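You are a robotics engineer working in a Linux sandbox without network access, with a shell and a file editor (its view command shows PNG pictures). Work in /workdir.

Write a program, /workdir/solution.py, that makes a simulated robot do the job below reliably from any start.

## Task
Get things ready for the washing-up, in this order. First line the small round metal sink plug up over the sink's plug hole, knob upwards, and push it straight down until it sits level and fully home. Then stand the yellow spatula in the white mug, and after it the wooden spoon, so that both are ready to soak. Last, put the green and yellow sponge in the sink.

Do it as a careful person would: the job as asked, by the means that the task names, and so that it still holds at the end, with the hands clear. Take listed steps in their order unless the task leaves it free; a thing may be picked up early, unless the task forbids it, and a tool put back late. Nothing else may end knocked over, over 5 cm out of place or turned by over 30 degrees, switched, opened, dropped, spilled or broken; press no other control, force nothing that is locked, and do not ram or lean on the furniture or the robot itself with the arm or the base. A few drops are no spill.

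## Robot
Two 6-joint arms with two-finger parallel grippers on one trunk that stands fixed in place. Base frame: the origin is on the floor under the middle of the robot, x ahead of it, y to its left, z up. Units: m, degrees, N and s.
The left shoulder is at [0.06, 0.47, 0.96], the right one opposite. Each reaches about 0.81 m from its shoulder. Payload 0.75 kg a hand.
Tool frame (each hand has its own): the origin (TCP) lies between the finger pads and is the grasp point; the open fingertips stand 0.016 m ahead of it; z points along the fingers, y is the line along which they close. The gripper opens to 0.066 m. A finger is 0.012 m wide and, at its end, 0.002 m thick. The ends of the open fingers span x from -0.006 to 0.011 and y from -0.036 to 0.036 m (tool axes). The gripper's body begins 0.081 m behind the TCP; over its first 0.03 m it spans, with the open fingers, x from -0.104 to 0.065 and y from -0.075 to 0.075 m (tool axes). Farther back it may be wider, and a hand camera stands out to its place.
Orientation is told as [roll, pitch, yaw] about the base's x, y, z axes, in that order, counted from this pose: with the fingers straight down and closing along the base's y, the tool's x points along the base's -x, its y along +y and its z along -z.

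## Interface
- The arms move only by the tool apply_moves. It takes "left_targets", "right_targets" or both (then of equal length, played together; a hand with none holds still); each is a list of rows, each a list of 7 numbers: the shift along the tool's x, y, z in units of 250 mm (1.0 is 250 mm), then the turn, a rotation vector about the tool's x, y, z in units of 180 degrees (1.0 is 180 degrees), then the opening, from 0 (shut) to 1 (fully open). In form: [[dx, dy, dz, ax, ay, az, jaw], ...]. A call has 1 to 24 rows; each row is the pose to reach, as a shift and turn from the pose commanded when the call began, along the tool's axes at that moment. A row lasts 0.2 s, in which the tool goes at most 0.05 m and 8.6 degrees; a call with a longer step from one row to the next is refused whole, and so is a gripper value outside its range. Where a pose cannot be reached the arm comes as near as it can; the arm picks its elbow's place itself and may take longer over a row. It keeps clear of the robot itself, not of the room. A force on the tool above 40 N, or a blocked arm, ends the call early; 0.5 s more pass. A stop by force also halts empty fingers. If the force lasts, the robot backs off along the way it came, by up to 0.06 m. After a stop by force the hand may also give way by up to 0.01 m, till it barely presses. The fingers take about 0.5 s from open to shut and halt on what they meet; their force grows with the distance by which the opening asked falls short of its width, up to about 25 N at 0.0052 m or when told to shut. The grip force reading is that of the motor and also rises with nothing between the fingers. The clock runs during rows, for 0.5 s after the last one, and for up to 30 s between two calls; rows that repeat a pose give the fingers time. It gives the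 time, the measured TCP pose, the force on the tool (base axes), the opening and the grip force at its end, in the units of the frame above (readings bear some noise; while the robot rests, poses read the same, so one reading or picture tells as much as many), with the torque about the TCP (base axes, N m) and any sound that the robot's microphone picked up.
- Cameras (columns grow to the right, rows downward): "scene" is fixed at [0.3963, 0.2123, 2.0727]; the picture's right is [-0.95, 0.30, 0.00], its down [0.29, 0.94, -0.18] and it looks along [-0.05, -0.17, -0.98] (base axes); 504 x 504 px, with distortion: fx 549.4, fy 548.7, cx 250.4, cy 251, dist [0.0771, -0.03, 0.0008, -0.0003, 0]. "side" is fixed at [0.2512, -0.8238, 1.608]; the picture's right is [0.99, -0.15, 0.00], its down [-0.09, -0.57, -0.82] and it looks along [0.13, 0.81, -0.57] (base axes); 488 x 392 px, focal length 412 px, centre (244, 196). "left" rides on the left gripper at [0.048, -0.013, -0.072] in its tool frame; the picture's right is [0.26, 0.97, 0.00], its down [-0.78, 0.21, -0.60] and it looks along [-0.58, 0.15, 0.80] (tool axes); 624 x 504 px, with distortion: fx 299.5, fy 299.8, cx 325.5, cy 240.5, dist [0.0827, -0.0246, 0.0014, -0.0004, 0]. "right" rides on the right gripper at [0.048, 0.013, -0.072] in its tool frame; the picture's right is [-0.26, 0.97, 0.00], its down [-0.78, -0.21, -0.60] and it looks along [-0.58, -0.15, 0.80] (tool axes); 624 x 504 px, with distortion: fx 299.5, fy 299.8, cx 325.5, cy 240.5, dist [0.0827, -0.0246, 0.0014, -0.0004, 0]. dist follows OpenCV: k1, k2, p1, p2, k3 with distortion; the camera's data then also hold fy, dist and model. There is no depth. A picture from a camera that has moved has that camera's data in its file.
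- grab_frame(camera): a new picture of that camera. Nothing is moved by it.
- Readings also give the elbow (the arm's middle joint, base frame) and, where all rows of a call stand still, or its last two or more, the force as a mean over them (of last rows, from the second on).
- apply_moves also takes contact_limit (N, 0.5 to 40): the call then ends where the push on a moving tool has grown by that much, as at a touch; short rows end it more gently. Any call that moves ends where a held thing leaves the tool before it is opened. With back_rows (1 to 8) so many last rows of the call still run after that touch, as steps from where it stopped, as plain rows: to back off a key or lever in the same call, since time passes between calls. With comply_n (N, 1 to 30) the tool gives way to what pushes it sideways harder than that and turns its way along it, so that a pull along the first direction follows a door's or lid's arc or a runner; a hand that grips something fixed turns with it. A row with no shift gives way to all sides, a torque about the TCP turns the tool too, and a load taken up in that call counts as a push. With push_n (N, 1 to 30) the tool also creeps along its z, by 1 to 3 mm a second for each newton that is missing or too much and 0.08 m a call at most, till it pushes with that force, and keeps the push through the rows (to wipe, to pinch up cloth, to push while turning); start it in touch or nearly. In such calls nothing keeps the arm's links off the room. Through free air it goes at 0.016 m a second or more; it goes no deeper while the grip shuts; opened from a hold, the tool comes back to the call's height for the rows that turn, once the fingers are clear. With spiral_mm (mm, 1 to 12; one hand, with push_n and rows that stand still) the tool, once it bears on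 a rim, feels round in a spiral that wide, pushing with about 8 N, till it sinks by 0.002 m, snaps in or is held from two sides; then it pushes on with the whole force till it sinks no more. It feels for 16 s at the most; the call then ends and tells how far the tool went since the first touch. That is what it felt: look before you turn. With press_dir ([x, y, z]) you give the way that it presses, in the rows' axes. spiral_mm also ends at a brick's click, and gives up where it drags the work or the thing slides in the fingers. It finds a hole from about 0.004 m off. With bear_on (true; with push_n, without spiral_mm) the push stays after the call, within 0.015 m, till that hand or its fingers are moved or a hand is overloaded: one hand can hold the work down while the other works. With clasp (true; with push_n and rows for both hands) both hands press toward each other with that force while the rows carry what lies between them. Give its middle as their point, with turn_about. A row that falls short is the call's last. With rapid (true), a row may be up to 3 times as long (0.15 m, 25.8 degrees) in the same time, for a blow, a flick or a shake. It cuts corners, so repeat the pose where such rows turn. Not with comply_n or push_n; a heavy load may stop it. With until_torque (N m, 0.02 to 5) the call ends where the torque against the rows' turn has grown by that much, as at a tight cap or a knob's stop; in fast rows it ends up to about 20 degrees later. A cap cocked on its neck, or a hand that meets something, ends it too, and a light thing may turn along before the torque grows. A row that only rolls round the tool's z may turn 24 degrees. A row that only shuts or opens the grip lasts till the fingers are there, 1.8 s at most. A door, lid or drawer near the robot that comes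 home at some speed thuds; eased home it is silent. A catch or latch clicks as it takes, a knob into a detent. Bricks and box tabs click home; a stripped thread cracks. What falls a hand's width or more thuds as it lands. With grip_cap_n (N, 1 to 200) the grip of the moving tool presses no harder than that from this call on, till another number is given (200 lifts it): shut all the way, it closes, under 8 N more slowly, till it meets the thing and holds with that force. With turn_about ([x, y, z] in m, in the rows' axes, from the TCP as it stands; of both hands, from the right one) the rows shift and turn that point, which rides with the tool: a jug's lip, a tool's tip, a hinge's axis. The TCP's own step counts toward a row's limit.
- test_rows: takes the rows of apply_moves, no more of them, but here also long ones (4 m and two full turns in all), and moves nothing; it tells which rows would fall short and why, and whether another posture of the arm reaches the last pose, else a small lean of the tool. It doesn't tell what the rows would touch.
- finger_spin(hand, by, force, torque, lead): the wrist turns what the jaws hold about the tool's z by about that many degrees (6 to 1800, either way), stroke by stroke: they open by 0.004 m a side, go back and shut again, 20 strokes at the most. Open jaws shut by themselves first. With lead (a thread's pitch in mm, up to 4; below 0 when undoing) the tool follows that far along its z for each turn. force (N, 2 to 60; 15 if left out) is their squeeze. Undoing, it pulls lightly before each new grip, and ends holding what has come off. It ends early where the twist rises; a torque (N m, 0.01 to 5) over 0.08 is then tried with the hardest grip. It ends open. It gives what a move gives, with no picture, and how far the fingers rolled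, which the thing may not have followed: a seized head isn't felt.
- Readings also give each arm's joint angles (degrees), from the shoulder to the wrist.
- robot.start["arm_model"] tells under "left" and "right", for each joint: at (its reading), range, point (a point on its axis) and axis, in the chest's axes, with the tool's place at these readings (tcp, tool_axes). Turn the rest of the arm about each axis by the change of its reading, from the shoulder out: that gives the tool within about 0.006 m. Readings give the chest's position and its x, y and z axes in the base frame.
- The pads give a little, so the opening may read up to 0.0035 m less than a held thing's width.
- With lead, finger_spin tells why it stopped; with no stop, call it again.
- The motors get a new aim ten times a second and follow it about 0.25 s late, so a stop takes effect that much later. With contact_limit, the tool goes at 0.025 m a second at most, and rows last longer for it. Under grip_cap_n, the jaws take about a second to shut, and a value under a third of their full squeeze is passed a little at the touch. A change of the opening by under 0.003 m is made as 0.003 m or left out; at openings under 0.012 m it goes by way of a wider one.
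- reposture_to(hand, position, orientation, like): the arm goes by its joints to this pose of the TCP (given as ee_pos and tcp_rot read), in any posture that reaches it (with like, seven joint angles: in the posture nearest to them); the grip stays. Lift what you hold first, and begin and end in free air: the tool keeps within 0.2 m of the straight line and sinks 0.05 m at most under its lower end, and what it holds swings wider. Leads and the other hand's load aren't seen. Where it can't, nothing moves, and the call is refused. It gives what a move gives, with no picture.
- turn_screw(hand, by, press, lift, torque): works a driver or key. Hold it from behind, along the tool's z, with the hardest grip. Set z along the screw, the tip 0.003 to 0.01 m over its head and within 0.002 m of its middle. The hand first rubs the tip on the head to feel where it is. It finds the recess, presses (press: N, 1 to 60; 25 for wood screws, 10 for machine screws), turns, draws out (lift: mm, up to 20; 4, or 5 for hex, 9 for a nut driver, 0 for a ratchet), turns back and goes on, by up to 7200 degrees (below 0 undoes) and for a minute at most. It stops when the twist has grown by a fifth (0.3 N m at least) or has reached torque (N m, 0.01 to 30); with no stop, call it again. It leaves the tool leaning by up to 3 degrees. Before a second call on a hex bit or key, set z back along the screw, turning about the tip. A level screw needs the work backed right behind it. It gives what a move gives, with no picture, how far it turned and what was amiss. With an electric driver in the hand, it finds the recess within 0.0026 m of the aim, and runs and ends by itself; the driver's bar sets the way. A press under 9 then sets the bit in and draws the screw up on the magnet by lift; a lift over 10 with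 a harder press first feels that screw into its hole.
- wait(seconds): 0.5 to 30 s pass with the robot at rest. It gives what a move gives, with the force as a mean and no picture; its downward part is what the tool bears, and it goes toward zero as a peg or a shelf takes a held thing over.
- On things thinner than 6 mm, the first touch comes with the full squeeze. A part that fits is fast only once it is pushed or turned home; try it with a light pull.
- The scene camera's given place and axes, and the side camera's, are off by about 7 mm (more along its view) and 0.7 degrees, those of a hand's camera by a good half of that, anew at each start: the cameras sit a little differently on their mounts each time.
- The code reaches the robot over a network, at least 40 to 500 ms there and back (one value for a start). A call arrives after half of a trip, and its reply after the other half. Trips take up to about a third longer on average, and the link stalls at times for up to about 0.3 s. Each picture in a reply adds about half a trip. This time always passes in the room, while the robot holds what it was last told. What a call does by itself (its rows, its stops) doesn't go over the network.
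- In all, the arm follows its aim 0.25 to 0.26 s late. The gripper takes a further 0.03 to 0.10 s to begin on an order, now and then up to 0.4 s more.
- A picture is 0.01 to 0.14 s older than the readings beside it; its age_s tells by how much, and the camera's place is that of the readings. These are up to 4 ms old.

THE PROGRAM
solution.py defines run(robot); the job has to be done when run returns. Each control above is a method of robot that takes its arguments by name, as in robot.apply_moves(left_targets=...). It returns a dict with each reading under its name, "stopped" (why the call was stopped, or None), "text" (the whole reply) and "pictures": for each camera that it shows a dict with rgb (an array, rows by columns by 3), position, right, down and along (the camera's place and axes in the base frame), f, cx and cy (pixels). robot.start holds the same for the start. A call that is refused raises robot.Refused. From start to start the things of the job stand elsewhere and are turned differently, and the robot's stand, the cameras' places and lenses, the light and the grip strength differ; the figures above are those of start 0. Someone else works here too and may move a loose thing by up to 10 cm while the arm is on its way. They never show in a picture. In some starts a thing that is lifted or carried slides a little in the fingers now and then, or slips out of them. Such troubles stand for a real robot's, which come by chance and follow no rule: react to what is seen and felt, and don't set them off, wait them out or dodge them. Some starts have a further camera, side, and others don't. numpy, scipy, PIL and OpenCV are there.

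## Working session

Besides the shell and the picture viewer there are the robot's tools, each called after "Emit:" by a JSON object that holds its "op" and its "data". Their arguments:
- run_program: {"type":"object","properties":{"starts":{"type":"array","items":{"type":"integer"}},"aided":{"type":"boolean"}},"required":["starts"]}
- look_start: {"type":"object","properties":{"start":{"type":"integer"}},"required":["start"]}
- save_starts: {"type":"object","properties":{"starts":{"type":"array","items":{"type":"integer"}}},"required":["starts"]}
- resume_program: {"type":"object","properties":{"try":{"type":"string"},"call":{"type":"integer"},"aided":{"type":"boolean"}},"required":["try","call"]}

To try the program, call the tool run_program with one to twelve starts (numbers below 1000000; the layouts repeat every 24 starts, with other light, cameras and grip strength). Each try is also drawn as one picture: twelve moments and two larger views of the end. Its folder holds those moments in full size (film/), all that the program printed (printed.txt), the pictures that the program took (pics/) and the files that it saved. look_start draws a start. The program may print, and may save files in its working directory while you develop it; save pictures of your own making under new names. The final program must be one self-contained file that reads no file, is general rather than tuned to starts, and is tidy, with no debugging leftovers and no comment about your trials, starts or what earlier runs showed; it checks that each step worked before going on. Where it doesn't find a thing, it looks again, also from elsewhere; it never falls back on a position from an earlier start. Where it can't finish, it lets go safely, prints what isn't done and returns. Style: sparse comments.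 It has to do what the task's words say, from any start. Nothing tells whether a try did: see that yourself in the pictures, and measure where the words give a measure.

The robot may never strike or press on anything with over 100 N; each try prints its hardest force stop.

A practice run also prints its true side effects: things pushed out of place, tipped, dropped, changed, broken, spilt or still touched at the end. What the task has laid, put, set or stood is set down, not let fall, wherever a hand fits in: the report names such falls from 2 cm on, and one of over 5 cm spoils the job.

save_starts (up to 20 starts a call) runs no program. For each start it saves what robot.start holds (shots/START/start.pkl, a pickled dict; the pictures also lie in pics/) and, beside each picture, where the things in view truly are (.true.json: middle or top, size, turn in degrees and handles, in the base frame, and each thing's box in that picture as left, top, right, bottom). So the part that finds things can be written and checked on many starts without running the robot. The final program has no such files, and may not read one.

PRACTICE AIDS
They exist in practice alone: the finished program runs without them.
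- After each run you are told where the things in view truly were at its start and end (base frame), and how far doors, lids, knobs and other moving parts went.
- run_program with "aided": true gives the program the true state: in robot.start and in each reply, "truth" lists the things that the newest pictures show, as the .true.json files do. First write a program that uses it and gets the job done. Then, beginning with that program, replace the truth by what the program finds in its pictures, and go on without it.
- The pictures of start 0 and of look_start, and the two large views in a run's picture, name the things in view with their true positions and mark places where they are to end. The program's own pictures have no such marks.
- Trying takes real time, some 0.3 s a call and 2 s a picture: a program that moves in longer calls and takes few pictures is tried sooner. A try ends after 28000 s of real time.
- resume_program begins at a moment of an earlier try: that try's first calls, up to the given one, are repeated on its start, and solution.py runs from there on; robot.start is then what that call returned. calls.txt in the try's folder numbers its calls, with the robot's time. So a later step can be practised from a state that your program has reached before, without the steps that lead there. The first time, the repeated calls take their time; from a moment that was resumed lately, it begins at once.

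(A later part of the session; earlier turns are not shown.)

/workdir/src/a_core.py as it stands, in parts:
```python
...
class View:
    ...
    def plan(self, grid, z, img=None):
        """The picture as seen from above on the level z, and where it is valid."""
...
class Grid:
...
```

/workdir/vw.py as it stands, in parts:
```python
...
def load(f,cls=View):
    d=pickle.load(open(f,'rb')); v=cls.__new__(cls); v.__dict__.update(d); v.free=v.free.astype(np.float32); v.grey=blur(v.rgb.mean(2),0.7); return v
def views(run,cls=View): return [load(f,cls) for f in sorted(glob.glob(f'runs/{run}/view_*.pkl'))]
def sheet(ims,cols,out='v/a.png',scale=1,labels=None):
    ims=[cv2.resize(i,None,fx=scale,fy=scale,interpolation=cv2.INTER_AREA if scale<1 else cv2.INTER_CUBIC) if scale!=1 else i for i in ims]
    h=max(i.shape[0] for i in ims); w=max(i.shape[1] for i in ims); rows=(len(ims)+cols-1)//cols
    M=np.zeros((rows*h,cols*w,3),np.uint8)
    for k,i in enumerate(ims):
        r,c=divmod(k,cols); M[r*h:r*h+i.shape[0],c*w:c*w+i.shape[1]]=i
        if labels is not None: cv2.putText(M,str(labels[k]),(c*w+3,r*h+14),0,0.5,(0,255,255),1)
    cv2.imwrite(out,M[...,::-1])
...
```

View /workdir/v/a.png

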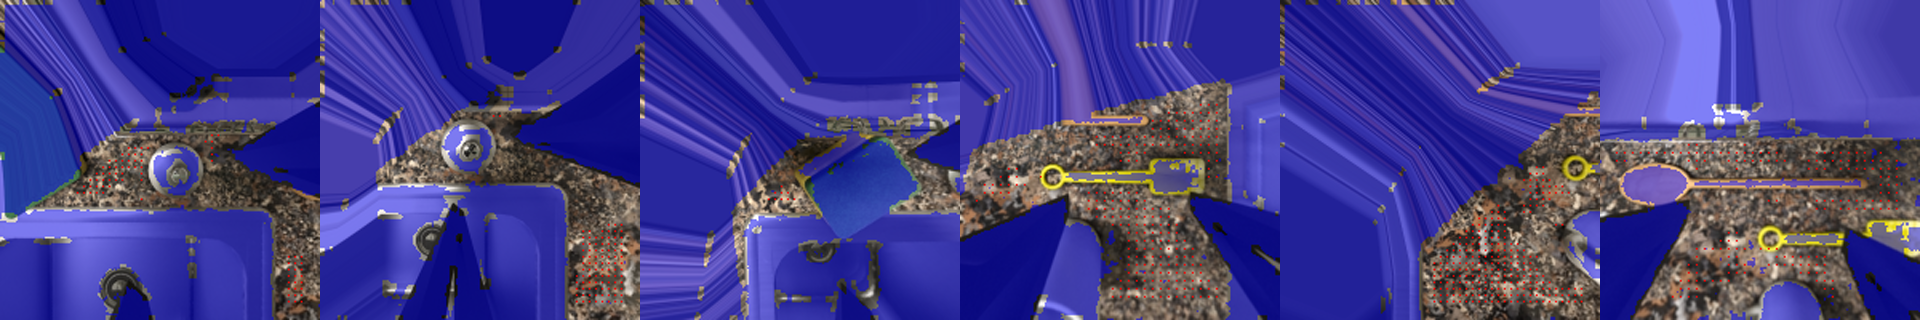

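```bash
cd /workdir && ls && wc -l src/*.py && cat src/a_core.py
```

```text
__pycache__
mk.sh
mont.py
mounts.pkl
pics
runs
shots
solution.py
src
start0
summ.py
t1.py
t2.py
t3.py
t4.py
t5.py
t6.py
t7.py
t8.py
t9.py
v
vw.py
  482 src/a_core.py
   37 src/base0.py
   60 src/bk.py
   22 src/dev.py
   19 src/exp1.py
   34 src/exp2.py
   26 src/exp3.py
   23 src/kin0.py
   68 src/vis0.py
  771 total
"""Plug the sink, stand the spatula and the spoon in the mug, put the sponge in the sink.

All places are kept in the frame of the scene camera's picture of the worktop. The hand cameras
are tied to it by the grain of the stone, and to the fingers by their outline.
"""
import cv2
import numpy as np
from scipy.optimize import least_squares
from scipy.spatial.transform import Rotation

TOP = 0.910
FLOOR = 0.740
UP = np.array([0.0, 0.0, 1.0])
rad = np.radians
norm = np.linalg.norm


class Trouble(Exception):
    pass


# ---------------------------------------------------------------- geometry

def turn(v):
    return cv2.Rodrigues(np.asarray(v, float))[0]


def turn_of(R):
    return Rotation.from_matrix(R).as_rotvec()


def rz(a):
    c, s = np.cos(a), np.sin(a)
    return np.array([[c, -s, 0], [s, c, 0], [0, 0, 1]])


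def ry(a):
    c, s = np.cos(a), np.sin(a)
    return np.array([[c, 0, s], [0, 1, 0], [-s, 0, c]])


def aim(yaw, tilt=0.0):
    """Tool axes with the fingers tilted from straight down toward the heading yaw."""
    return rz(yaw) @ ry(np.pi - tilt)


def heading(a):
    return np.array([np.cos(a), np.sin(a), 0.0])


def bearing(v):
    return np.arctan2(v[1], v[0])


def wrap(a):
    return (a + np.pi) % (2 * np.pi) - np.pi


def unit(v):
    return v / (norm(v, axis=-1, keepdims=True) + 1e-12)


def at(p, z):
    return np.array([p[0], p[1], z])


def sample(img, uv):
    uv = np.asarray(uv, np.float32)
    flat = uv.reshape(-1, 2)
    rows = np.pad(flat, ((0, -len(flat) % 512), (0, 0))).reshape(-1, 512, 2)
    out = cv2.remap(img, rows, None, cv2.INTER_LINEAR, borderMode=cv2.BORDER_REPLICATE)
    return out.reshape((-1,) + img.shape[2:])[:len(flat)].reshape(uv.shape[:-1] + img.shape[2:])


def blur(img, sigma):
    return cv2.GaussianBlur(img.astype(np.float32), (0, 0), sigma)


# ---------------------------------------------------------------- cameras

class View:
    def __init__(self, pic):
        self.rgb = np.ascontiguousarray(pic["rgb"][..., :3])
        self.h, self.w = self.rgb.shape[:2]
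        self.p = np.array(pic["position"], float)
        u, _, v = np.linalg.svd(np.array([pic["right"], pic["down"], pic["along"]], float).T)
        self.R = u @ v
        self.K = np.array([[pic["f"], 0, pic["cx"]], [0, pic.get("fy", pic["f"]), pic["cy"]], [0, 0, 1.0]])
        self.dist = np.array(pic.get("dist", np.zeros(5)), float)
        self.free = np.ones((self.h, self.w), np.float32)
        self.grey = blur(self.rgb.mean(2), 0.7)

    def project(self, P):
        Q = (np.asarray(P, float) - self.p) @ self.R
        z = np.maximum(Q[..., 2], 1e-4)
        x, y = Q[..., 0] / z, Q[..., 1] / z
        r2 = x * x + y * y
        shrink = np.sqrt(np.minimum(1, 2.6 / (r2 + 1e-12)))
        x, y, r2 = x * shrink, y * shrink, np.minimum(r2, 2.6)
        k1, k2, p1, p2, k3 = self.dist
        g = 1 + r2 * (k1 + r2 * (k2 + r2 * k3))
        u = self.K[0, 0] * (x * g + 2 * p1 * x * y + p2 * (r2 + 2 * x * x)) + self.K[0, 2]
        v = self.K[1, 1] * (y * g + p1 * (r2 + 2 * y * y) + 2 * p2 * x * y) + self.K[1, 2]
        return np.stack([u, v], -1)

    def rays(self, uv):
        uv = np.asarray(uv, float).reshape(-1, 1, 2)
        n = cv2.undistortPointsIter(uv, self.K, self.dist, None, None, (3, 20, 1e-6)).reshape(-1, 2)
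        return np.c_[n, np.ones(len(n))] @ self.R.T

    def sees(self, uv, margin=1):
        inside = ((uv[..., 0] >= margin) & (uv[..., 0] <= self.w - 1 - margin)
                  & (uv[..., 1] >= margin) & (uv[..., 1] <= self.h - 1 - margin))
        return inside & (sample(self.free, uv) > 0.9)

    def plan(self, grid, z, img=None):
        """The picture as seen from above on the level z, and where it is valid."""
        uv = self.project(grid.points(z)).astype(np.float32)
        size = uv.shape[1::-1]
        fine = cv2.resize(uv, (size[0] * 3, size[1] * 3))
        out = cv2.remap(self.rgb if img is None else img, fine, None, cv2.INTER_LINEAR,
                        borderMode=cv2.BORDER_REPLICATE)
        return cv2.resize(out, size, interpolation=cv2.INTER_AREA), self.sees(uv)


class Grid:
    def __init__(self, low, high, step):
        self.low, self.step = np.array(low[:2], float), step
        self.shape = tuple(int(n) for n in np.ceil((np.array(high[:2]) - self.low) / step))

    def points(self, z):
        i, j = np.indices(self.shape)
        return np.stack([self.low[0] + i * self.step, self.low[1] + j * self.step, np.full(self.shape, z)], -1)

    def place(self, ij):
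        return self.low + np.asarray(ij) * self.step


def edge_points(img, uv, normal, reach, least, sign=1):
    """The strongest step of img along each normal; sign 0 takes steps of either sense."""
    s = np.arange(-reach - 1.5, reach + 1.6, 0.5)
    line = sample(img, uv[:, None] + normal[:, None] * s[None, :, None])
    d = line[:, 2:] - line[:, :-2]
    d = d * sign if sign else np.abs(d)
    s = s[1:-1]
    k = (d * (1 - 0.3 * (s / (reach + 1)) ** 2))[:, 2:-2].argmax(1) + 2
    i = np.arange(len(k))
    w = np.maximum(np.stack([d[i, k + j] for j in range(-2, 3)], 1), 0) ** 2
    off = s[k] + (w * np.arange(-2, 3) * 0.5).sum(1) / (w.sum(1) + 1e-9)
    return uv + normal * off[:, None], d[i, k] > least


def normals(view, P, T):
    uv = view.project(P)
    t = unit(view.project(P + 1e-4 * T) - uv)
    return uv, np.stack([-t[..., 1], t[..., 0]], -1)


def grain(img):
    g = np.log(img.astype(np.float32) + 12)
    return blur(g, 0.7) - blur(g, 3.5)


def speckle(plan):
    """How grainy a plan view is, in the direction in which it is least so."""
    g = np.log(plan.astype(np.float32).mean(2) + 12)
    return np.sqrt(np.maximum(cv2.cornerMinEigenVal(g, 5, ksize=3), 0))


def grain_matches(view, scene, grid, reach):
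    """Pairs of worktop points: where the hand camera puts a patch, and where the scene camera does."""
    ref = grain(scene.plan(grid, TOP)[0])
    img, ok = view.plan(grid, TOP)
    h = 7
    ok &= norm(grid.points(TOP) - view.p, axis=-1) < 3.2 * (view.p[2] - TOP)
    ok = cv2.erode(ok.astype(np.uint8), np.ones((2 * h + 1, 2 * h + 1), np.uint8)) > 0
    ok &= cv2.blur((speckle(img) > 0.06).astype(np.float32), (2 * h + 3, 2 * h + 3)) > 0.93
    img = grain(img)
    m = h + reach
    ok[:m], ok[-m - 1:], ok[:, :m], ok[:, -m - 1:] = False, False, False, False
    stride = int(np.clip(np.sqrt(ok.sum() / 260), 4, 12))
    pairs = []
    for i, j in np.argwhere(ok[::stride, ::stride]) * stride:
        c = cv2.matchTemplate(ref[i - m:i + m + 1, j - m:j + m + 1], img[i - h:i + h + 1, j - h:j + h + 1],
                              cv2.TM_CCOEFF_NORMED)
        _, best, _, (b, a) = cv2.minMaxLoc(c)
        if best < 0.5 or min(a, b) < 1 or max(a, b) >= 2 * reach:
            continue
        da = 0.5 * (c[a - 1, b] - c[a + 1, b]) / min(c[a - 1, b] + c[a + 1, b] - 2 * best, -1e-6)
        db = 0.5 * (c[a, b - 1] - c[a, b + 1]) / min(c[a, b - 1] + c[a, b + 1] - 2 * best, -1e-6)
        pairs.append([grid.place((i, j)), grid.place((i + a + da - reach, j + b + db - reach))])
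    return np.array(pairs).reshape(-1, 2, 2), stride


def register(view, scene, tcp, cov):
    """Shift and turn (about tcp) that put the view in the scene's frame, and what is known of it."""
    p0, R0 = view.p, view.R
    middle = p0 + 0.1 * R0[:, 2]
    grid = Grid(middle - 0.27, middle + 0.27, 0.002)
    prior = np.linalg.cholesky(np.linalg.inv(cov)).T
    x = np.zeros(6)
    wide = 26 if np.sqrt(cov.diagonal()[:2].max()) > 0.006 else 10
    for reach, tol in ((wide, 3.5), (5, 2.0), (3, 1.3)):
        pairs, stride = grain_matches(view, scene, grid, reach)
        keep = None
        if len(pairs) >= 14:
            keep = cv2.estimateAffine2D(pairs[:, 0] * 1000, pairs[:, 1] * 1000, ransacReprojThreshold=tol)[1]
        if keep is None or keep.sum() < max(14, 0.12 * len(pairs)):
            view.p, view.R = p0, R0
            return None
        pairs = pairs[keep.ravel() > 0]
        rays = (np.c_[pairs[:, 0], np.full(len(pairs), TOP)] - view.p) @ view.R @ R0.T
        sigma = 0.0004 * max(1.0, 12 / stride)

        def misfit(x):
            E = turn(x[3:])
            p, d = tcp + x[:3] + E @ (p0 - tcp), rays @ E.T
            e = (p + d * ((TOP - p[2]) / d[:, 2:]))[:, :2] - pairs[:, 1]
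            return np.r_[e.ravel() / sigma, prior @ x]

        fit = least_squares(misfit, x, loss="soft_l1", x_scale=0.001)
        x = fit.x
        view.p, view.R = tcp + x[:3] + turn(x[3:]) @ (p0 - tcp), turn(x[3:]) @ R0
    if norm(prior @ x) > 9 or np.median(np.abs(fit.fun[:-6])) * sigma > 0.0006:
        view.p, view.R = p0, R0
        return None
    J = fit.jac[:-6]
    info = J.T @ J + np.diag([1 / 0.05 ** 2] * 3 + [1 / 0.2 ** 2] * 3)
    return x + np.linalg.solve(info, prior.T @ prior @ x), np.linalg.inv(info)


# Outline of an open finger in the tool's axes: back edge, end, front edge.
FINGER = np.array([[[0.0155, 0.0508, -0.020], [0.0083, 0.0350, 0.016]],
                   [[0.0083, 0.0331, 0.016], [-0.0015, 0.0330, 0.016]],
                   [[-0.0015, 0.0330, 0.016], [-0.0255, 0.0397, -0.050]]])


def fit_mount(view):
    """Corrects a view that is given in the tool's axes by the outline of the open fingers."""
    P, T = [], []
    for side in (1, -1):
        for (a, b), t in zip(FINGER * [1, side, 1], (np.linspace(0.1, 0.9, 14), np.linspace(0.3, 0.8, 5),
                                                     np.linspace(0.1, 0.9, 14))):
            P += list(a + (b - a) * t[:, None])
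            T += [unit(b - a) * side] * len(t)
    P, T = np.array(P), np.array(T)
    p0, R0 = view.p, view.R
    n = normals(view, P, T)[1]
    dark = blur(view.grey < 50, 3)
    span = np.arange(-13.5, 13.6, 1.5) / 1000
    shifts = np.stack(np.meshgrid(span, span, span), -1).reshape(-1, 3)
    uv = view.project(P - shifts[:, None])
    x = np.r_[shifts[(sample(dark, uv - 5 * n) - sample(dark, uv + 5 * n)).mean(1).argmax()], 0, 0, 0]

    def outline(x):
        view.p, view.R = p0 + x[:3], turn(x[3:]) @ R0
        return normals(view, P, T)

    for reach in (12, 6, 3):
        uv, n = outline(x)
        e, ok = edge_points(view.grey, uv, n, reach, 5)
        ok &= view.sees(uv, reach) & (sample(view.grey, e - 4 * n) < 65)

        def misfit(x):
            uv, n = outline(x)
            return np.r_[((e - uv) * n).sum(1)[ok] / 0.3, x[:3] / 0.004, x[3:] / 0.005]

        fit = least_squares(misfit, x, loss="cauchy", f_scale=reach / 2, x_scale=0.001)
        x = fit.x
    outline(x)
    return (np.abs(fit.fun[:-6]) < 2.5).sum() >= 0.65 * len(P)


def finger_mask(view, width):
    """1 where the fingers don't hide the room; the view is given in the tool's axes."""
    free = np.ones((view.h, view.w), np.float32)
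    shape = np.array([[0.0083, 0.033, 0.016], [0.0083, 0.035, 0.016], [-0.0015, 0.033, 0.016],
                      [0.0155, 0.051, -0.020], [0.024, 0.068, -0.045], [0.022, 0.036, -0.05],
                      [-0.0255, 0.0397, -0.05], [-0.036, 0.042, -0.08], [-0.03, 0.07, -0.08]])
    shape[:, 1] += (width - 0.066) / 2
    for side in (1, -1):
        S = shape * [1, side, 1]
        for a in S:
            for b in S:
                t = np.linspace(0, 1, 6)[:, None]
                uv = view.project(np.r_[a + (b - a) * t, [S.mean(0)]])
                cv2.fillConvexPoly(free, cv2.convexHull(np.round(uv).astype(np.int32)), 0)
    return cv2.erode(free, np.ones((7, 7), np.uint8))


# ---------------------------------------------------------------- arms

UPPER, FORE, HAND, BEND = 0.3059, 0.300, 0.200, rad(11.3)
LOW = rad([-170, -100, 30, -168, -100, -168])
HIGH = rad([170, 67, 170, 168, 121, 168])
SAG = rad([0, -0.9, -0.35, 0, 0.05, 0])
STICK = rad([0.22, 0.75, 0.55, 0.28, 0.3, 0.3])


class Arm:
    """One arm. Joint angles are those read, mirrored on the left; poses are true ones."""

    def __init__(self, robot, hand, shared):
        self.robot, self.hand, self.shared = robot, hand, shared
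        self.side = 1 if hand == "left" else -1
        self.sign = np.array([-1, 1, 1, -1, 1, -1.0]) if hand == "left" else np.ones(6)
        self.shoulder = np.array(robot.start["arm_model"][hand]["point"][1]) + robot.start["chest position"]
        self.lag = SAG.copy()
        self.jaw = 1.0
        self.mount = None
        self.mounted = False
        self.fixes = []
        self.weights = None

    def read(self, name):
        return self.shared["reading"][f"{self.hand}_{name}"]

    @property
    def q(self):
        return rad(np.delete(self.read("joint angles"), 2)) * self.sign

    def chain(self, q):
        A = rz(q[0])
        elbow = self.shoulder + A @ ry(q[1] + BEND)[:, 2] * UPPER
        B = A @ ry(q[1] + q[2])
        wrist = elbow + B[:, 2] * FORE
        C = B @ rz(q[3])
        R = C @ ry(q[4]) @ rz(q[5])
        axes = np.array([UP, A[:, 1], A[:, 1], B[:, 2], C[:, 1], R[:, 2]])
        return wrist + R[:, 2] * HAND, R, axes, np.array([self.shoulder, self.shoulder, elbow, wrist, wrist, wrist])

    def inverse(self, p, R):
        w = p - HAND * R[:, 2] - self.shoulder
        e = np.arccos(np.clip((w @ w - UPPER ** 2 - FORE ** 2) / (2 * UPPER * FORE), -1, 1))
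        a = np.arctan2(norm(w[:2]), w[2]) - np.arctan2(FORE * np.sin(e), UPPER + FORE * np.cos(e))
        M = (rz(bearing(w)) @ ry(a + e)).T @ R
        return np.array([bearing(w), a - BEND, e + BEND, np.arctan2(M[1, 2], M[0, 2]),
                         np.arccos(np.clip(M[2, 2], -1, 1)), np.arctan2(M[2, 1], -M[2, 0])])

    # The error of the read pose: offsets of the joints and of the scene's frame, and a smooth rest.
    def causes(self, q):
        p, _, axes, points = self.chain(q)
        A = np.zeros((6, 14))
        A[:3, :6], A[3:, :6] = np.cross(axes, p - points).T, axes.T
        A[:3, 6:9] = np.eye(3)
        x, y, z = p - [0.4, 0, TOP]
        A[:, 9] = -y, x, 0, 0, 0, 1
        A[:3, 10] = x, y, z
        A[:2, 11], A[:2, 12] = (x, -y), (y, x)
        A[:, 13] = A[:, 1] * norm((p - self.shoulder)[:2])
        return A * np.r_[rad([1.1, 0.7, 0.7, 2.5, 2.2, 2.2]), 0.014, 0.014, 0.003, 0.012, 0.01, 0.003, 0.003, 0.01]

    @staticmethod
    def kinship(qa, Aa, qb, Ab):
        near = np.exp(-0.5 * np.sum(((qa - qb) / [0.7, 0.7, 0.7, 0.7, 0.7, 1.5]) ** 2))
        return Aa @ Ab.T + near * np.diag([0.001 ** 2] * 3 + [0.005 ** 2] * 3)

    def learn(self, q, error, cov):
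        self.fixes = self.fixes[-24:] + [(q, self.causes(q), error, cov)]
        K = np.block([[self.kinship(*a[:2], *b[:2]) for b in self.fixes] for a in self.fixes])
        for i, fix in enumerate(self.fixes):
            K[6 * i:6 * i + 6, 6 * i:6 * i + 6] += fix[3] + np.diag([0.0005 ** 2] * 3 + [0.002 ** 2] * 3)
        self.gain = np.linalg.inv(K)
        self.weights = self.gain @ np.concatenate([fix[2] for fix in self.fixes])

    def error(self, q, with_cov=False):
        A = self.causes(q)
        cov = self.kinship(q, A, q, A) + np.diag([0.001 ** 2] * 3 + [0.004 ** 2] * 3)
        mean = np.zeros(6)
        if self.fixes:
            k = np.hstack([self.kinship(q, A, *fix[:2]) for fix in self.fixes])
            mean, cov = k @ self.weights, cov - k @ self.gain @ k.T
        return (mean, cov) if with_cov else mean

    def pose(self, q=None):
        q = self.q if q is None else q
        p, R = self.chain(q)[:2]
        e = self.error(q)
        return p + e[:3], turn(e[3:]) @ R

    def solve(self, p, R):
        q = self.inverse(p, R)
        for _ in range(2):
            e = self.error(q)
            q = self.inverse(p - e[:3], turn(-e[3:]) @ R)
        return q

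    @staticmethod
    def spare(q):
        return min((q - LOW).min(), (HIGH - q).min())

    def call(self, name, **args):
        reply = getattr(self.robot, name)(**args)
        if "left_ee_pos" in reply:
            self.shared["reading"] = reply
        return reply

    def follow(self, path, pace=1.0, **extra):
        """Runs through joint angles, leading each joint by its friction; gives the reason of a stop."""
        path = np.array([self.q] + list(path))
        aimed = path[0] + self.lag
        lags, mark = [self.lag], path[0].copy()
        for q in path[1:]:
            moved = np.abs(q - mark) > rad(0.07)
            way = np.sign(q - mark)
            held = (lags[-1] - SAG) * way
            lead = np.where(held > 0.4 * STICK, np.clip(held, 0, 1.4 * STICK), STICK)
            if len(path) > 4:
                lead = STICK
            lags.append(np.where(moved, SAG + way * lead, lags[-1]))
            mark = np.where(moved, q, mark)
        aims = path + np.array(lags)
        poses = [self.chain(q)[:2] for q in aims]
        cost = np.cumsum([0] + [max(norm(b[0] - a[0]) / 0.04, norm(turn_of(a[1].T @ b[1])) / rad(7),
                                    np.abs(qb - qa).max() / rad(10), 1e-6)
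                                for a, b, qa, qb in zip(poses, poses[1:], aims, aims[1:])]) / pace
        ease = np.array([0.0, 0.1, 0.4, 1.0])
        marks = np.r_[np.linspace(0, max(cost[-1] - 1, 0), int(np.ceil(max(cost[-1] - 1, 0))) + 1)[1:],
                      cost[-1] - min(cost[-1], 1) * ease[2::-1]]
        aims = np.stack([np.interp(marks, cost, column) for column in aims.T], 1)
        for part in np.array_split(aims, int(np.ceil(len(aims) / 24))):
            p0, R0 = self.chain(aimed)[:2]
            rows = [[*map(float, R0.T @ (p - p0) / 0.25), *map(float, turn_of(R0.T @ R) / np.pi), self.jaw]
                    for p, R in (self.chain(q)[:2] for q in part)]
            stop = self.call("apply_moves", **{self.hand + "_targets": rows}, **extra)["stopped"]
            if stop:
                self.lag = SAG.copy()
                return stop
            aimed = part[-1]
        self.lag = aimed - self.q
        return None

    def line(self, p, R, start=None):
        p0, R0 = start or self.pose()
        w = turn_of(R @ R0.T)
        n = int(max(1, norm(p - p0) / 0.015, norm(w) / rad(5)))
        return [self.solve(p0 + (p - p0) * t, turn(w * t) @ R0) for t in np.arange(1, n + 1) / n]

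    def arc(self, q, start=None):
        q0 = self.q if start is None else start
        n = int(max(1, np.abs(q - q0).max() / rad(4)))
        return [q0 + (q - q0) * t for t in np.arange(1, n + 1) / n]

    def go(self, p, R, pace=1.0, tol=None, **extra):
        stop = self.follow(self.line(p, R), pace, **extra)
        for _ in range(4 if tol else 0):
            p1, R1 = self.pose()
            if stop or (norm(p1 - p) < tol and norm(turn_of(R1 @ R.T)) < 8 * tol):
                break
            stop = self.follow([self.solve(p, R)], pace, **extra)
        return stop

    def grip(self, jaw, **extra):
        self.jaw = float(np.clip(jaw, 0, 1))
        self.call("apply_moves", **{self.hand + "_targets": [[0, 0, 0, 0, 0, 0, self.jaw]] * 2}, **extra)
        return self.read("width")

    def look(self, fix=True):
        """A picture of the hand's camera, placed in the scene's frame."""
        self.call("wait", seconds=0.5)
        view = View(self.robot.grab_frame(camera=self.hand)["pictures"][self.hand])
        q = self.q
        if not self.mounted:
            p, R = self.chain(q)[:2]
            view.p, view.R = R.T @ (view.p - p), R.T @ view.R
            self.mount = view.p, view.R
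            if self.read("width") > 0.0645 and fit_mount(view):
                self.mount, self.mounted = (view.p, view.R), True
        view.p, view.R = self.mount
        view.free = finger_mask(view, self.read("width"))
        p, R = self.pose(q)
        view.p, view.R, view.fixed = p + R @ self.mount[0], R @ self.mount[1], False
        if fix and self.mounted:
            found = register(view, self.shared["scene"], p, self.error(q, True)[1])
            if found:
                x, cov = found
                p0, R0 = self.chain(q)[:2]
                self.learn(q, np.r_[p + x[:3] - p0, turn_of(turn(x[3:]) @ R @ R0.T)], cov)
                view.fixed = True
        view.tool_R = view.R @ self.mount[1].T
        view.tool_p = view.p - view.tool_R @ self.mount[0]
        return view
```

```bash
cd /workdir && cat src/dev.py src/exp3.py mk.sh vw.py mont.py; ls runs
```

```text
# ---- dev hooks
import pickle as _pk, os as _os, time as _time
np.set_printoptions(precision=4, suppress=True, linewidth=200)
_LOG=open('log.txt','w'); _VIEWS=[]
def log(*a): print(*a,file=_LOG,flush=True)
def keep(tag,v):
    d=dict(v.__dict__); d.pop('grey',None); d['free']=d['free'].astype(np.uint8); d['tag']=tag
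    for k in list(d):
        if k.startswith('_'): d.pop(k)
    _pk.dump(d,open(f'view_{len(_VIEWS):03d}.pkl','wb')); _VIEWS.append(tag); log('view',len(_VIEWS)-1,tag)
_look=Arm.look
def _look2(self,*a,**k):
    p0,R0=self.pose(); t=_time.process_time(); v=_look(self,*a,**k)
    keep(self.hand,v); log('  look',self.hand,'mounted',self.mounted,'fixed',v.fixed,'tcp',v.tool_p,'innov',np.round((v.tool_p-p0)*1000,1),np.round(np.degrees(turn_of(v.tool_R@R0.T)),2),'cpu %.2f'%(_time.process_time()-t)); return v
Arm.look=_look2
_follow=Arm.follow
def _follow2(self,path,*a,**k):
    path=list(path); s=_follow(self,path,*a,**k); p,R=self.chain(path[-1])[:2]; p1,R1=self.chain(self.q)[:2]
    log('  mv',self.hand[0],self.shared['reading']['time'],'n',len(path),'to',np.round(self.pose()[0],4),'err',np.round((p1-p)*1000,1),'%.1f'%np.degrees(norm(turn_of(R1@R.T))),'q',np.degrees(self.q).round().astype(int),'lag',np.degrees(self.lag).round(1),'F',self.read('contact_force'),'w',self.read('width'),s or '')
    return s
Arm.follow=_follow2
def run(robot):
    sh={'reading':robot.start}
    L,R=Arm(robot,'left',sh),Arm(robot,'right',sh)
    T={t['name']:np.array(t.get('centre',t.get('top'))) for t in robot.start['truth']}
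    for a in (L,R): a.follow(a.arc(a.solve(np.array([0.24,0.52*a.side,1.12]),aim(0))))
    sh['scene']=View(robot.grab_frame(camera='scene')['pictures']['scene']); keep('scene',sh['scene'])
    pl,ho,sp,so,mu,sg=[T[k] for k in ('plug','kitchen sink plug hole','spatula','wooden spoon','mug','sponge')]
    def vis(a,P,yaw,tilt,d,off=20):
        Rt=aim(rad(yaw),rad(tilt)); dirn=Rt@np.array([-np.sin(rad(off)),0,np.cos(rad(off))])
        p=P-d*dirn-Rt@np.array([0.048,0,-0.072]); q=a.solve(p,Rt); log('target',p,np.degrees(q).round(),a.spare(q))
        if a.spare(q)<0 or p[2]<0.945: return
        cur=a.pose()
        if cur[0][2]<1.05: a.go(at(cur[0],1.06),cur[1])
        a.follow(a.arc(a.solve(at(p,max(p[2],1.06)),Rt))); a.go(p,Rt,tol=0.002); return a.look()
    vis(R,pl,50,0,0.25); vis(R,pl,50,0,0.14); vis(R,pl,50,30,0.14); vis(R,pl,60,50,0.2,22); vis(R,pl,-30,0,0.14); vis(R,pl,120,30,0.14)
    vis(R,sg,20,0,0.2); vis(R,sg,60,30,0.2)
    vis(R,ho,25,10,0.4)
    vis(R,ho+[0.05,0,0.35],25,55,0.4,25); vis(R,ho+[0.05,0,0.35],60,55,0.35,25)
    vis(R,mu,60,40,0.35)
    R.go(np.array([0.3,-0.3,1.1]),aim(0))
    vis(L,sp,0,0,0.22); vis(L,sp,-60,35,0.25); vis(L,sp,-10,45,0.22); vis(L,so,-10,0,0.28); vis(L,so+[0,-0.1,0],-30,0,0.17); vis(L,so+[0,-0.08,0],-20,45,0.22); vis(L,mu,-30,0,0.3); vis(L,mu,-30,30,0.3)
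    # the other gripper
    L.follow(L.arc(L.solve(np.array([0.33,0.2,1.06]),aim(0))))
    R.follow(R.arc(R.solve(np.array([0.3,-0.02,1.1]),aim(rad(90),rad(62)))))
    for yaw in (0,-45,-90):
        L.follow(L.arc(L.solve(np.array([0.33,0.2,1.06]),aim(rad(yaw))))); a=L.look(); v=R.look(); v.other=(a.tool_p,a.tool_R); keep('gripper',v)
#!/bin/bash
cat "$@" > solution.py; python3 -m py_compile solution.py
import sys,pickle,glob; sys.path.insert(0,'src')
from a_core import *
np.set_printoptions(precision=4,suppress=True,linewidth=200)
def load(f,cls=View):
    d=pickle.load(open(f,'rb')); v=cls.__new__(cls); v.__dict__.update(d); v.free=v.free.astype(np.float32); v.grey=blur(v.rgb.mean(2),0.7); return v
def views(run,cls=View): return [load(f,cls) for f in sorted(glob.glob(f'runs/{run}/view_*.pkl'))]
def sheet(ims,cols,out='v/a.png',scale=1,labels=None):
    ims=[cv2.resize(i,None,fx=scale,fy=scale,interpolation=cv2.INTER_AREA if scale<1 else cv2.INTER_CUBIC) if scale!=1 else i for i in ims]
    h=max(i.shape[0] for i in ims); w=max(i.shape[1] for i in ims); rows=(len(ims)+cols-1)//cols
    M=np.zeros((rows*h,cols*w,3),np.uint8)
    for k,i in enumerate(ims):
        r,c=divmod(k,cols); M[r*h:r*h+i.shape[0],c*w:c*w+i.shape[1]]=i
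        if labels is not None: cv2.putText(M,str(labels[k]),(c*w+3,r*h+14),0,0.5,(0,255,255),1)
    cv2.imwrite(out,M[...,::-1])
def ortho(v,o,ex,ey,xr,yr,res,g=0.01,gam=1.0):
    xs=np.arange(xr[0],xr[1],res); ys=np.arange(yr[0],yr[1],res); X,Y=np.meshgrid(xs,ys)
    P=np.array(o)+X[...,None]*np.array(ex)+Y[...,None]*np.array(ey)
    im=cv2.remap(v.rgb,v.project(P).astype(np.float32),None,cv2.INTER_CUBIC); im=((im/255)**gam*255).astype(np.uint8); o2=im.copy()
    for k in range(int(np.ceil(xr[0]/g)),int(xr[1]/g)+1):
        c=int(round((k*g-xr[0])/res)); cv2.line(o2,(c,0),(c,len(ys)),(0,0,255) if k else (255,0,0)); 
        if k%2==0: cv2.putText(im,str(round(k*g*1000)),(c+1,10),0,0.35,(255,0,255))
    for k in range(int(np.ceil(yr[0]/g)),int(yr[1]/g)+1):
        c=int(round((k*g-yr[0])/res)); cv2.line(o2,(0,c),(len(xs),c),(0,0,255) if k else (255,0,0))
        if k%2==0: cv2.putText(im,str(round(k*g*1000)),(0,c-1),0,0.35,(255,0,255))
    return cv2.addWeighted(im,0.75,o2,0.25,0)
import sys,cv2,numpy as np
def mont(files,cols,out,scale=1.0):
    ims=[cv2.imread(f) for f in files]
    ims=[cv2.resize(i,None,fx=scale,fy=scale,interpolation=cv2.INTER_AREA if scale<1 else cv2.INTER_CUBIC) for i in ims]
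    h=max(i.shape[0] for i in ims); w=max(i.shape[1] for i in ims)
    rows=(len(ims)+cols-1)//cols
    M=np.zeros((rows*h,cols*w,3),np.uint8)
    for k,i in enumerate(ims):
        r,c=divmod(k,cols); M[r*h:r*h+i.shape[0],c*w:c*w+i.shape[1]]=i
        cv2.putText(M,'/'.join(files[k].split('/')[-3:]).replace('pics/','')[-28:],(c*w+3,r*h+14),0,0.45,(0,255,255),1)
    cv2.imwrite(out,M)
if __name__=='__main__':
    mont(sys.argv[4:],int(sys.argv[2]),sys.argv[1],float(sys.argv[3]))
003_start0
004_start1
004_start2
004_start3
004_start4
005_start8
```

View /workdir/start0/pics/000_scene.png

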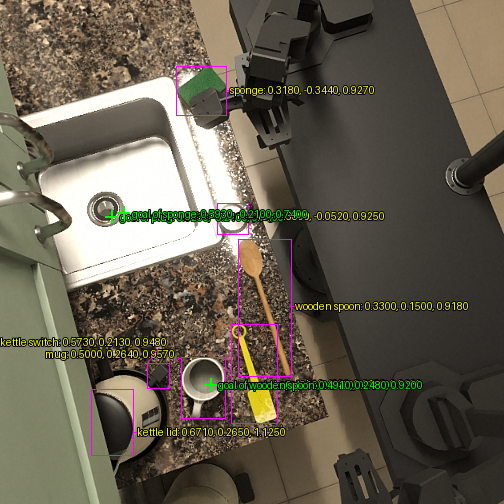

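```bash
cd /workdir && python3 -c "
from vw import *
V=views('005_start8')
sheet([v.rgb for v in V[:24]],6,scale=0.45,labels=list(range(24)))
"; cat shots/8/pics/000_scene.true.json | head -c 2500
```

```text
{"time_s": 0.0, "things": [{"name": "plug", "centre": [0.321, -0.181, 0.923], "size": [0.068, 0.068, 0.027], "yaw": -91.0, "tilt": 0, "foot_top_z": [0.91, 0.937], "handles": [[0.321, -0.181, 0.932]], "box": [227, 162, 260, 191]}, {"name": "kitchen sink plug hole", "top": [0.623, -0.261, 0.74], "size": [0.024, 0.024], "yaw": -90.0}, {"name": "spatula", "centre": [0.4, 0.217, 0.913], "size": [0.205, 0.044, 0.007], "yaw": -90.0, "tilt": 0, "foot_top_z": [0.909, 0.916], "box": [235, 322, 282, 434]}, {"name": "mug", "centre": [0.485, 0.136, 0.957], "size": [0.116, 0.078, 0.095], "yaw": -102.0, "tilt": 0, "foot_top_z": [0.91, 1.005], "handles": [[0.474, 0.084, 0.965]], "box": [171, 303, 220, 374]}, {"name": "wooden spoon", "centre": [0.33, 0.1, 0.918], "size": [0.299, 0.048, 0.016], "yaw": -90.0, "tilt": 0, "foot_top_z": [0.91, 0.926], "handles": [[0.33, 0.159, 0.916]], "box": [247, 232, 300, 382]}, {"name": "sponge", "centre": [0.317, -0.344, 0.926], "corners": [[0.366, -0.367, 0.927], [0.319, -0.29, 0.939], [0.268, -0.322, 0.927], [0.315, -0.398, 0.913]], "top_z": 0.942, "box": [201, 82, 251, 133]}, {"name": "sink bowl inside", "top": [0.593, -0.261, 0.74], "size": [0.306, 0.346], "yaw": -90.0}]}
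```

View /workdir/v/a.png

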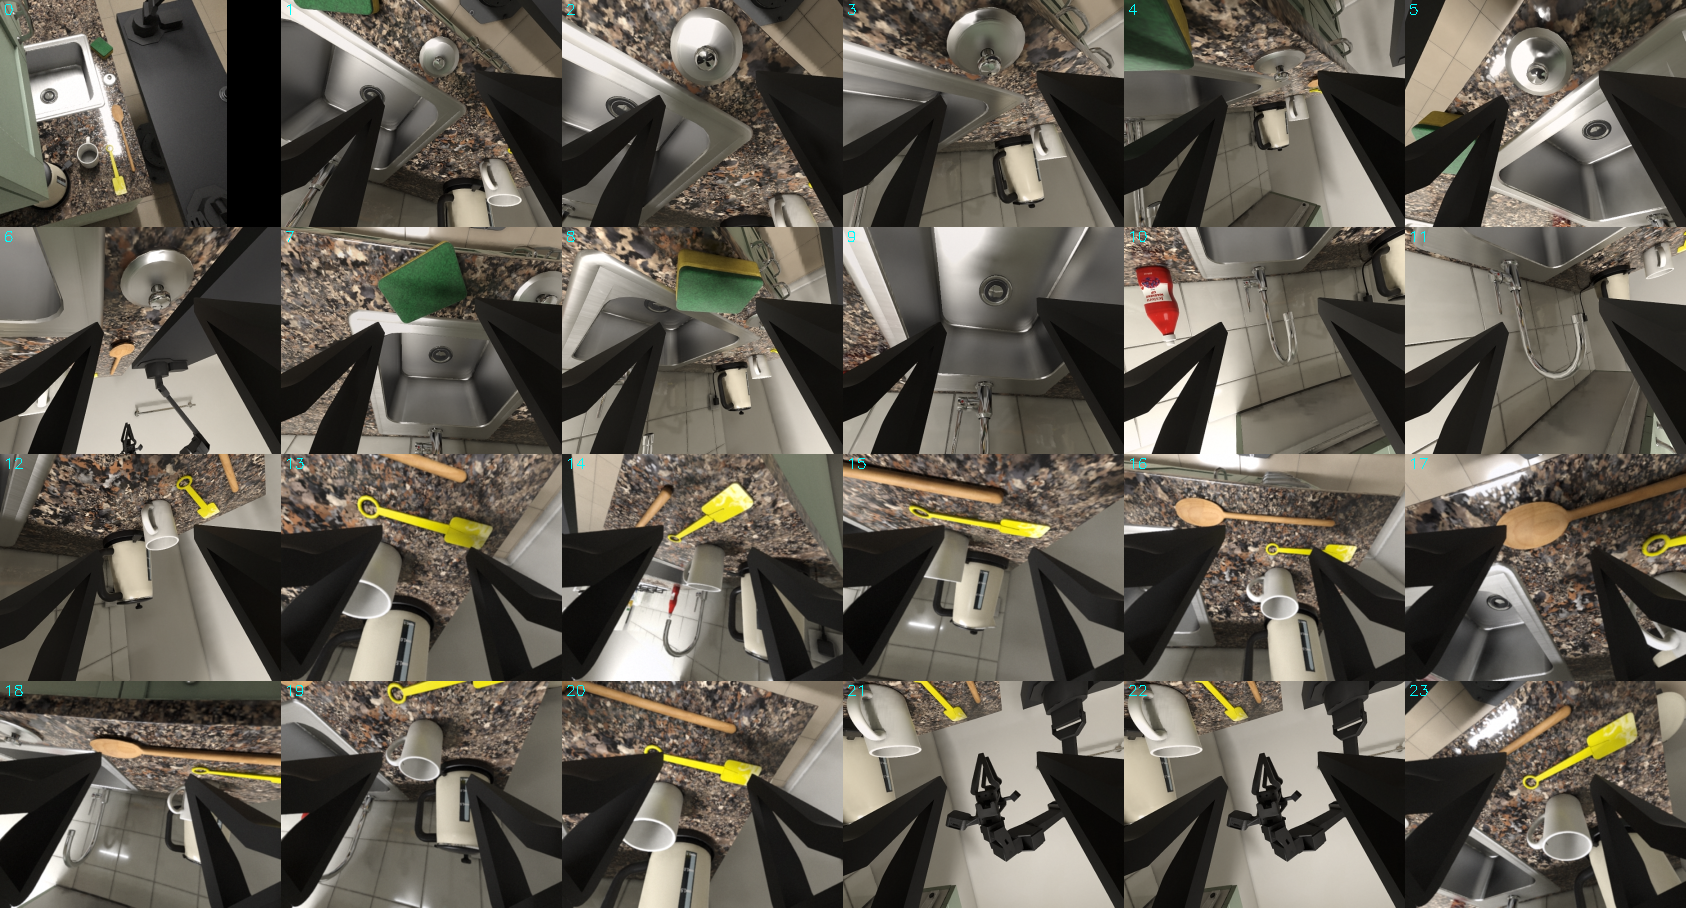

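```bash
cd /workdir && cat >> vw.py <<'E'
import json
def shot(s,cam='scene',cls=View):
    st=pickle.load(open(f'shots/{s}/start.pkl','rb')); v=cls(st['pictures'][cam]); T={}
    for c in ('side','left','right','scene'):
        try: T.update({t['name']:t for t in json.load(open(f'shots/{s}/pics/000_{c}.true.json'))['things']})
        except FileNotFoundError: pass
    return v,T
def pos(t): return np.array(t.get('centre',t.get('top')))
E
python3 -c "
from vw import *
ims=[];lab=[]
for s in range(40):
    v,T=shot(s); row=[]
    for n,z in (('plug',0.915),('kitchen sink plug hole',0.74),('mug',1.005)):
        if n not in T: row.append(np.zeros((100,100,3),np.uint8)); continue
        c=pos(T[n]); row.append(v.plan(Grid(c-0.075,c+0.075,0.0015),z)[0][:100,:100])
    ims.append(np.hstack(row)); lab.append(s)
sheet(ims,5,labels=lab)
"
```

```text
(no output)
```

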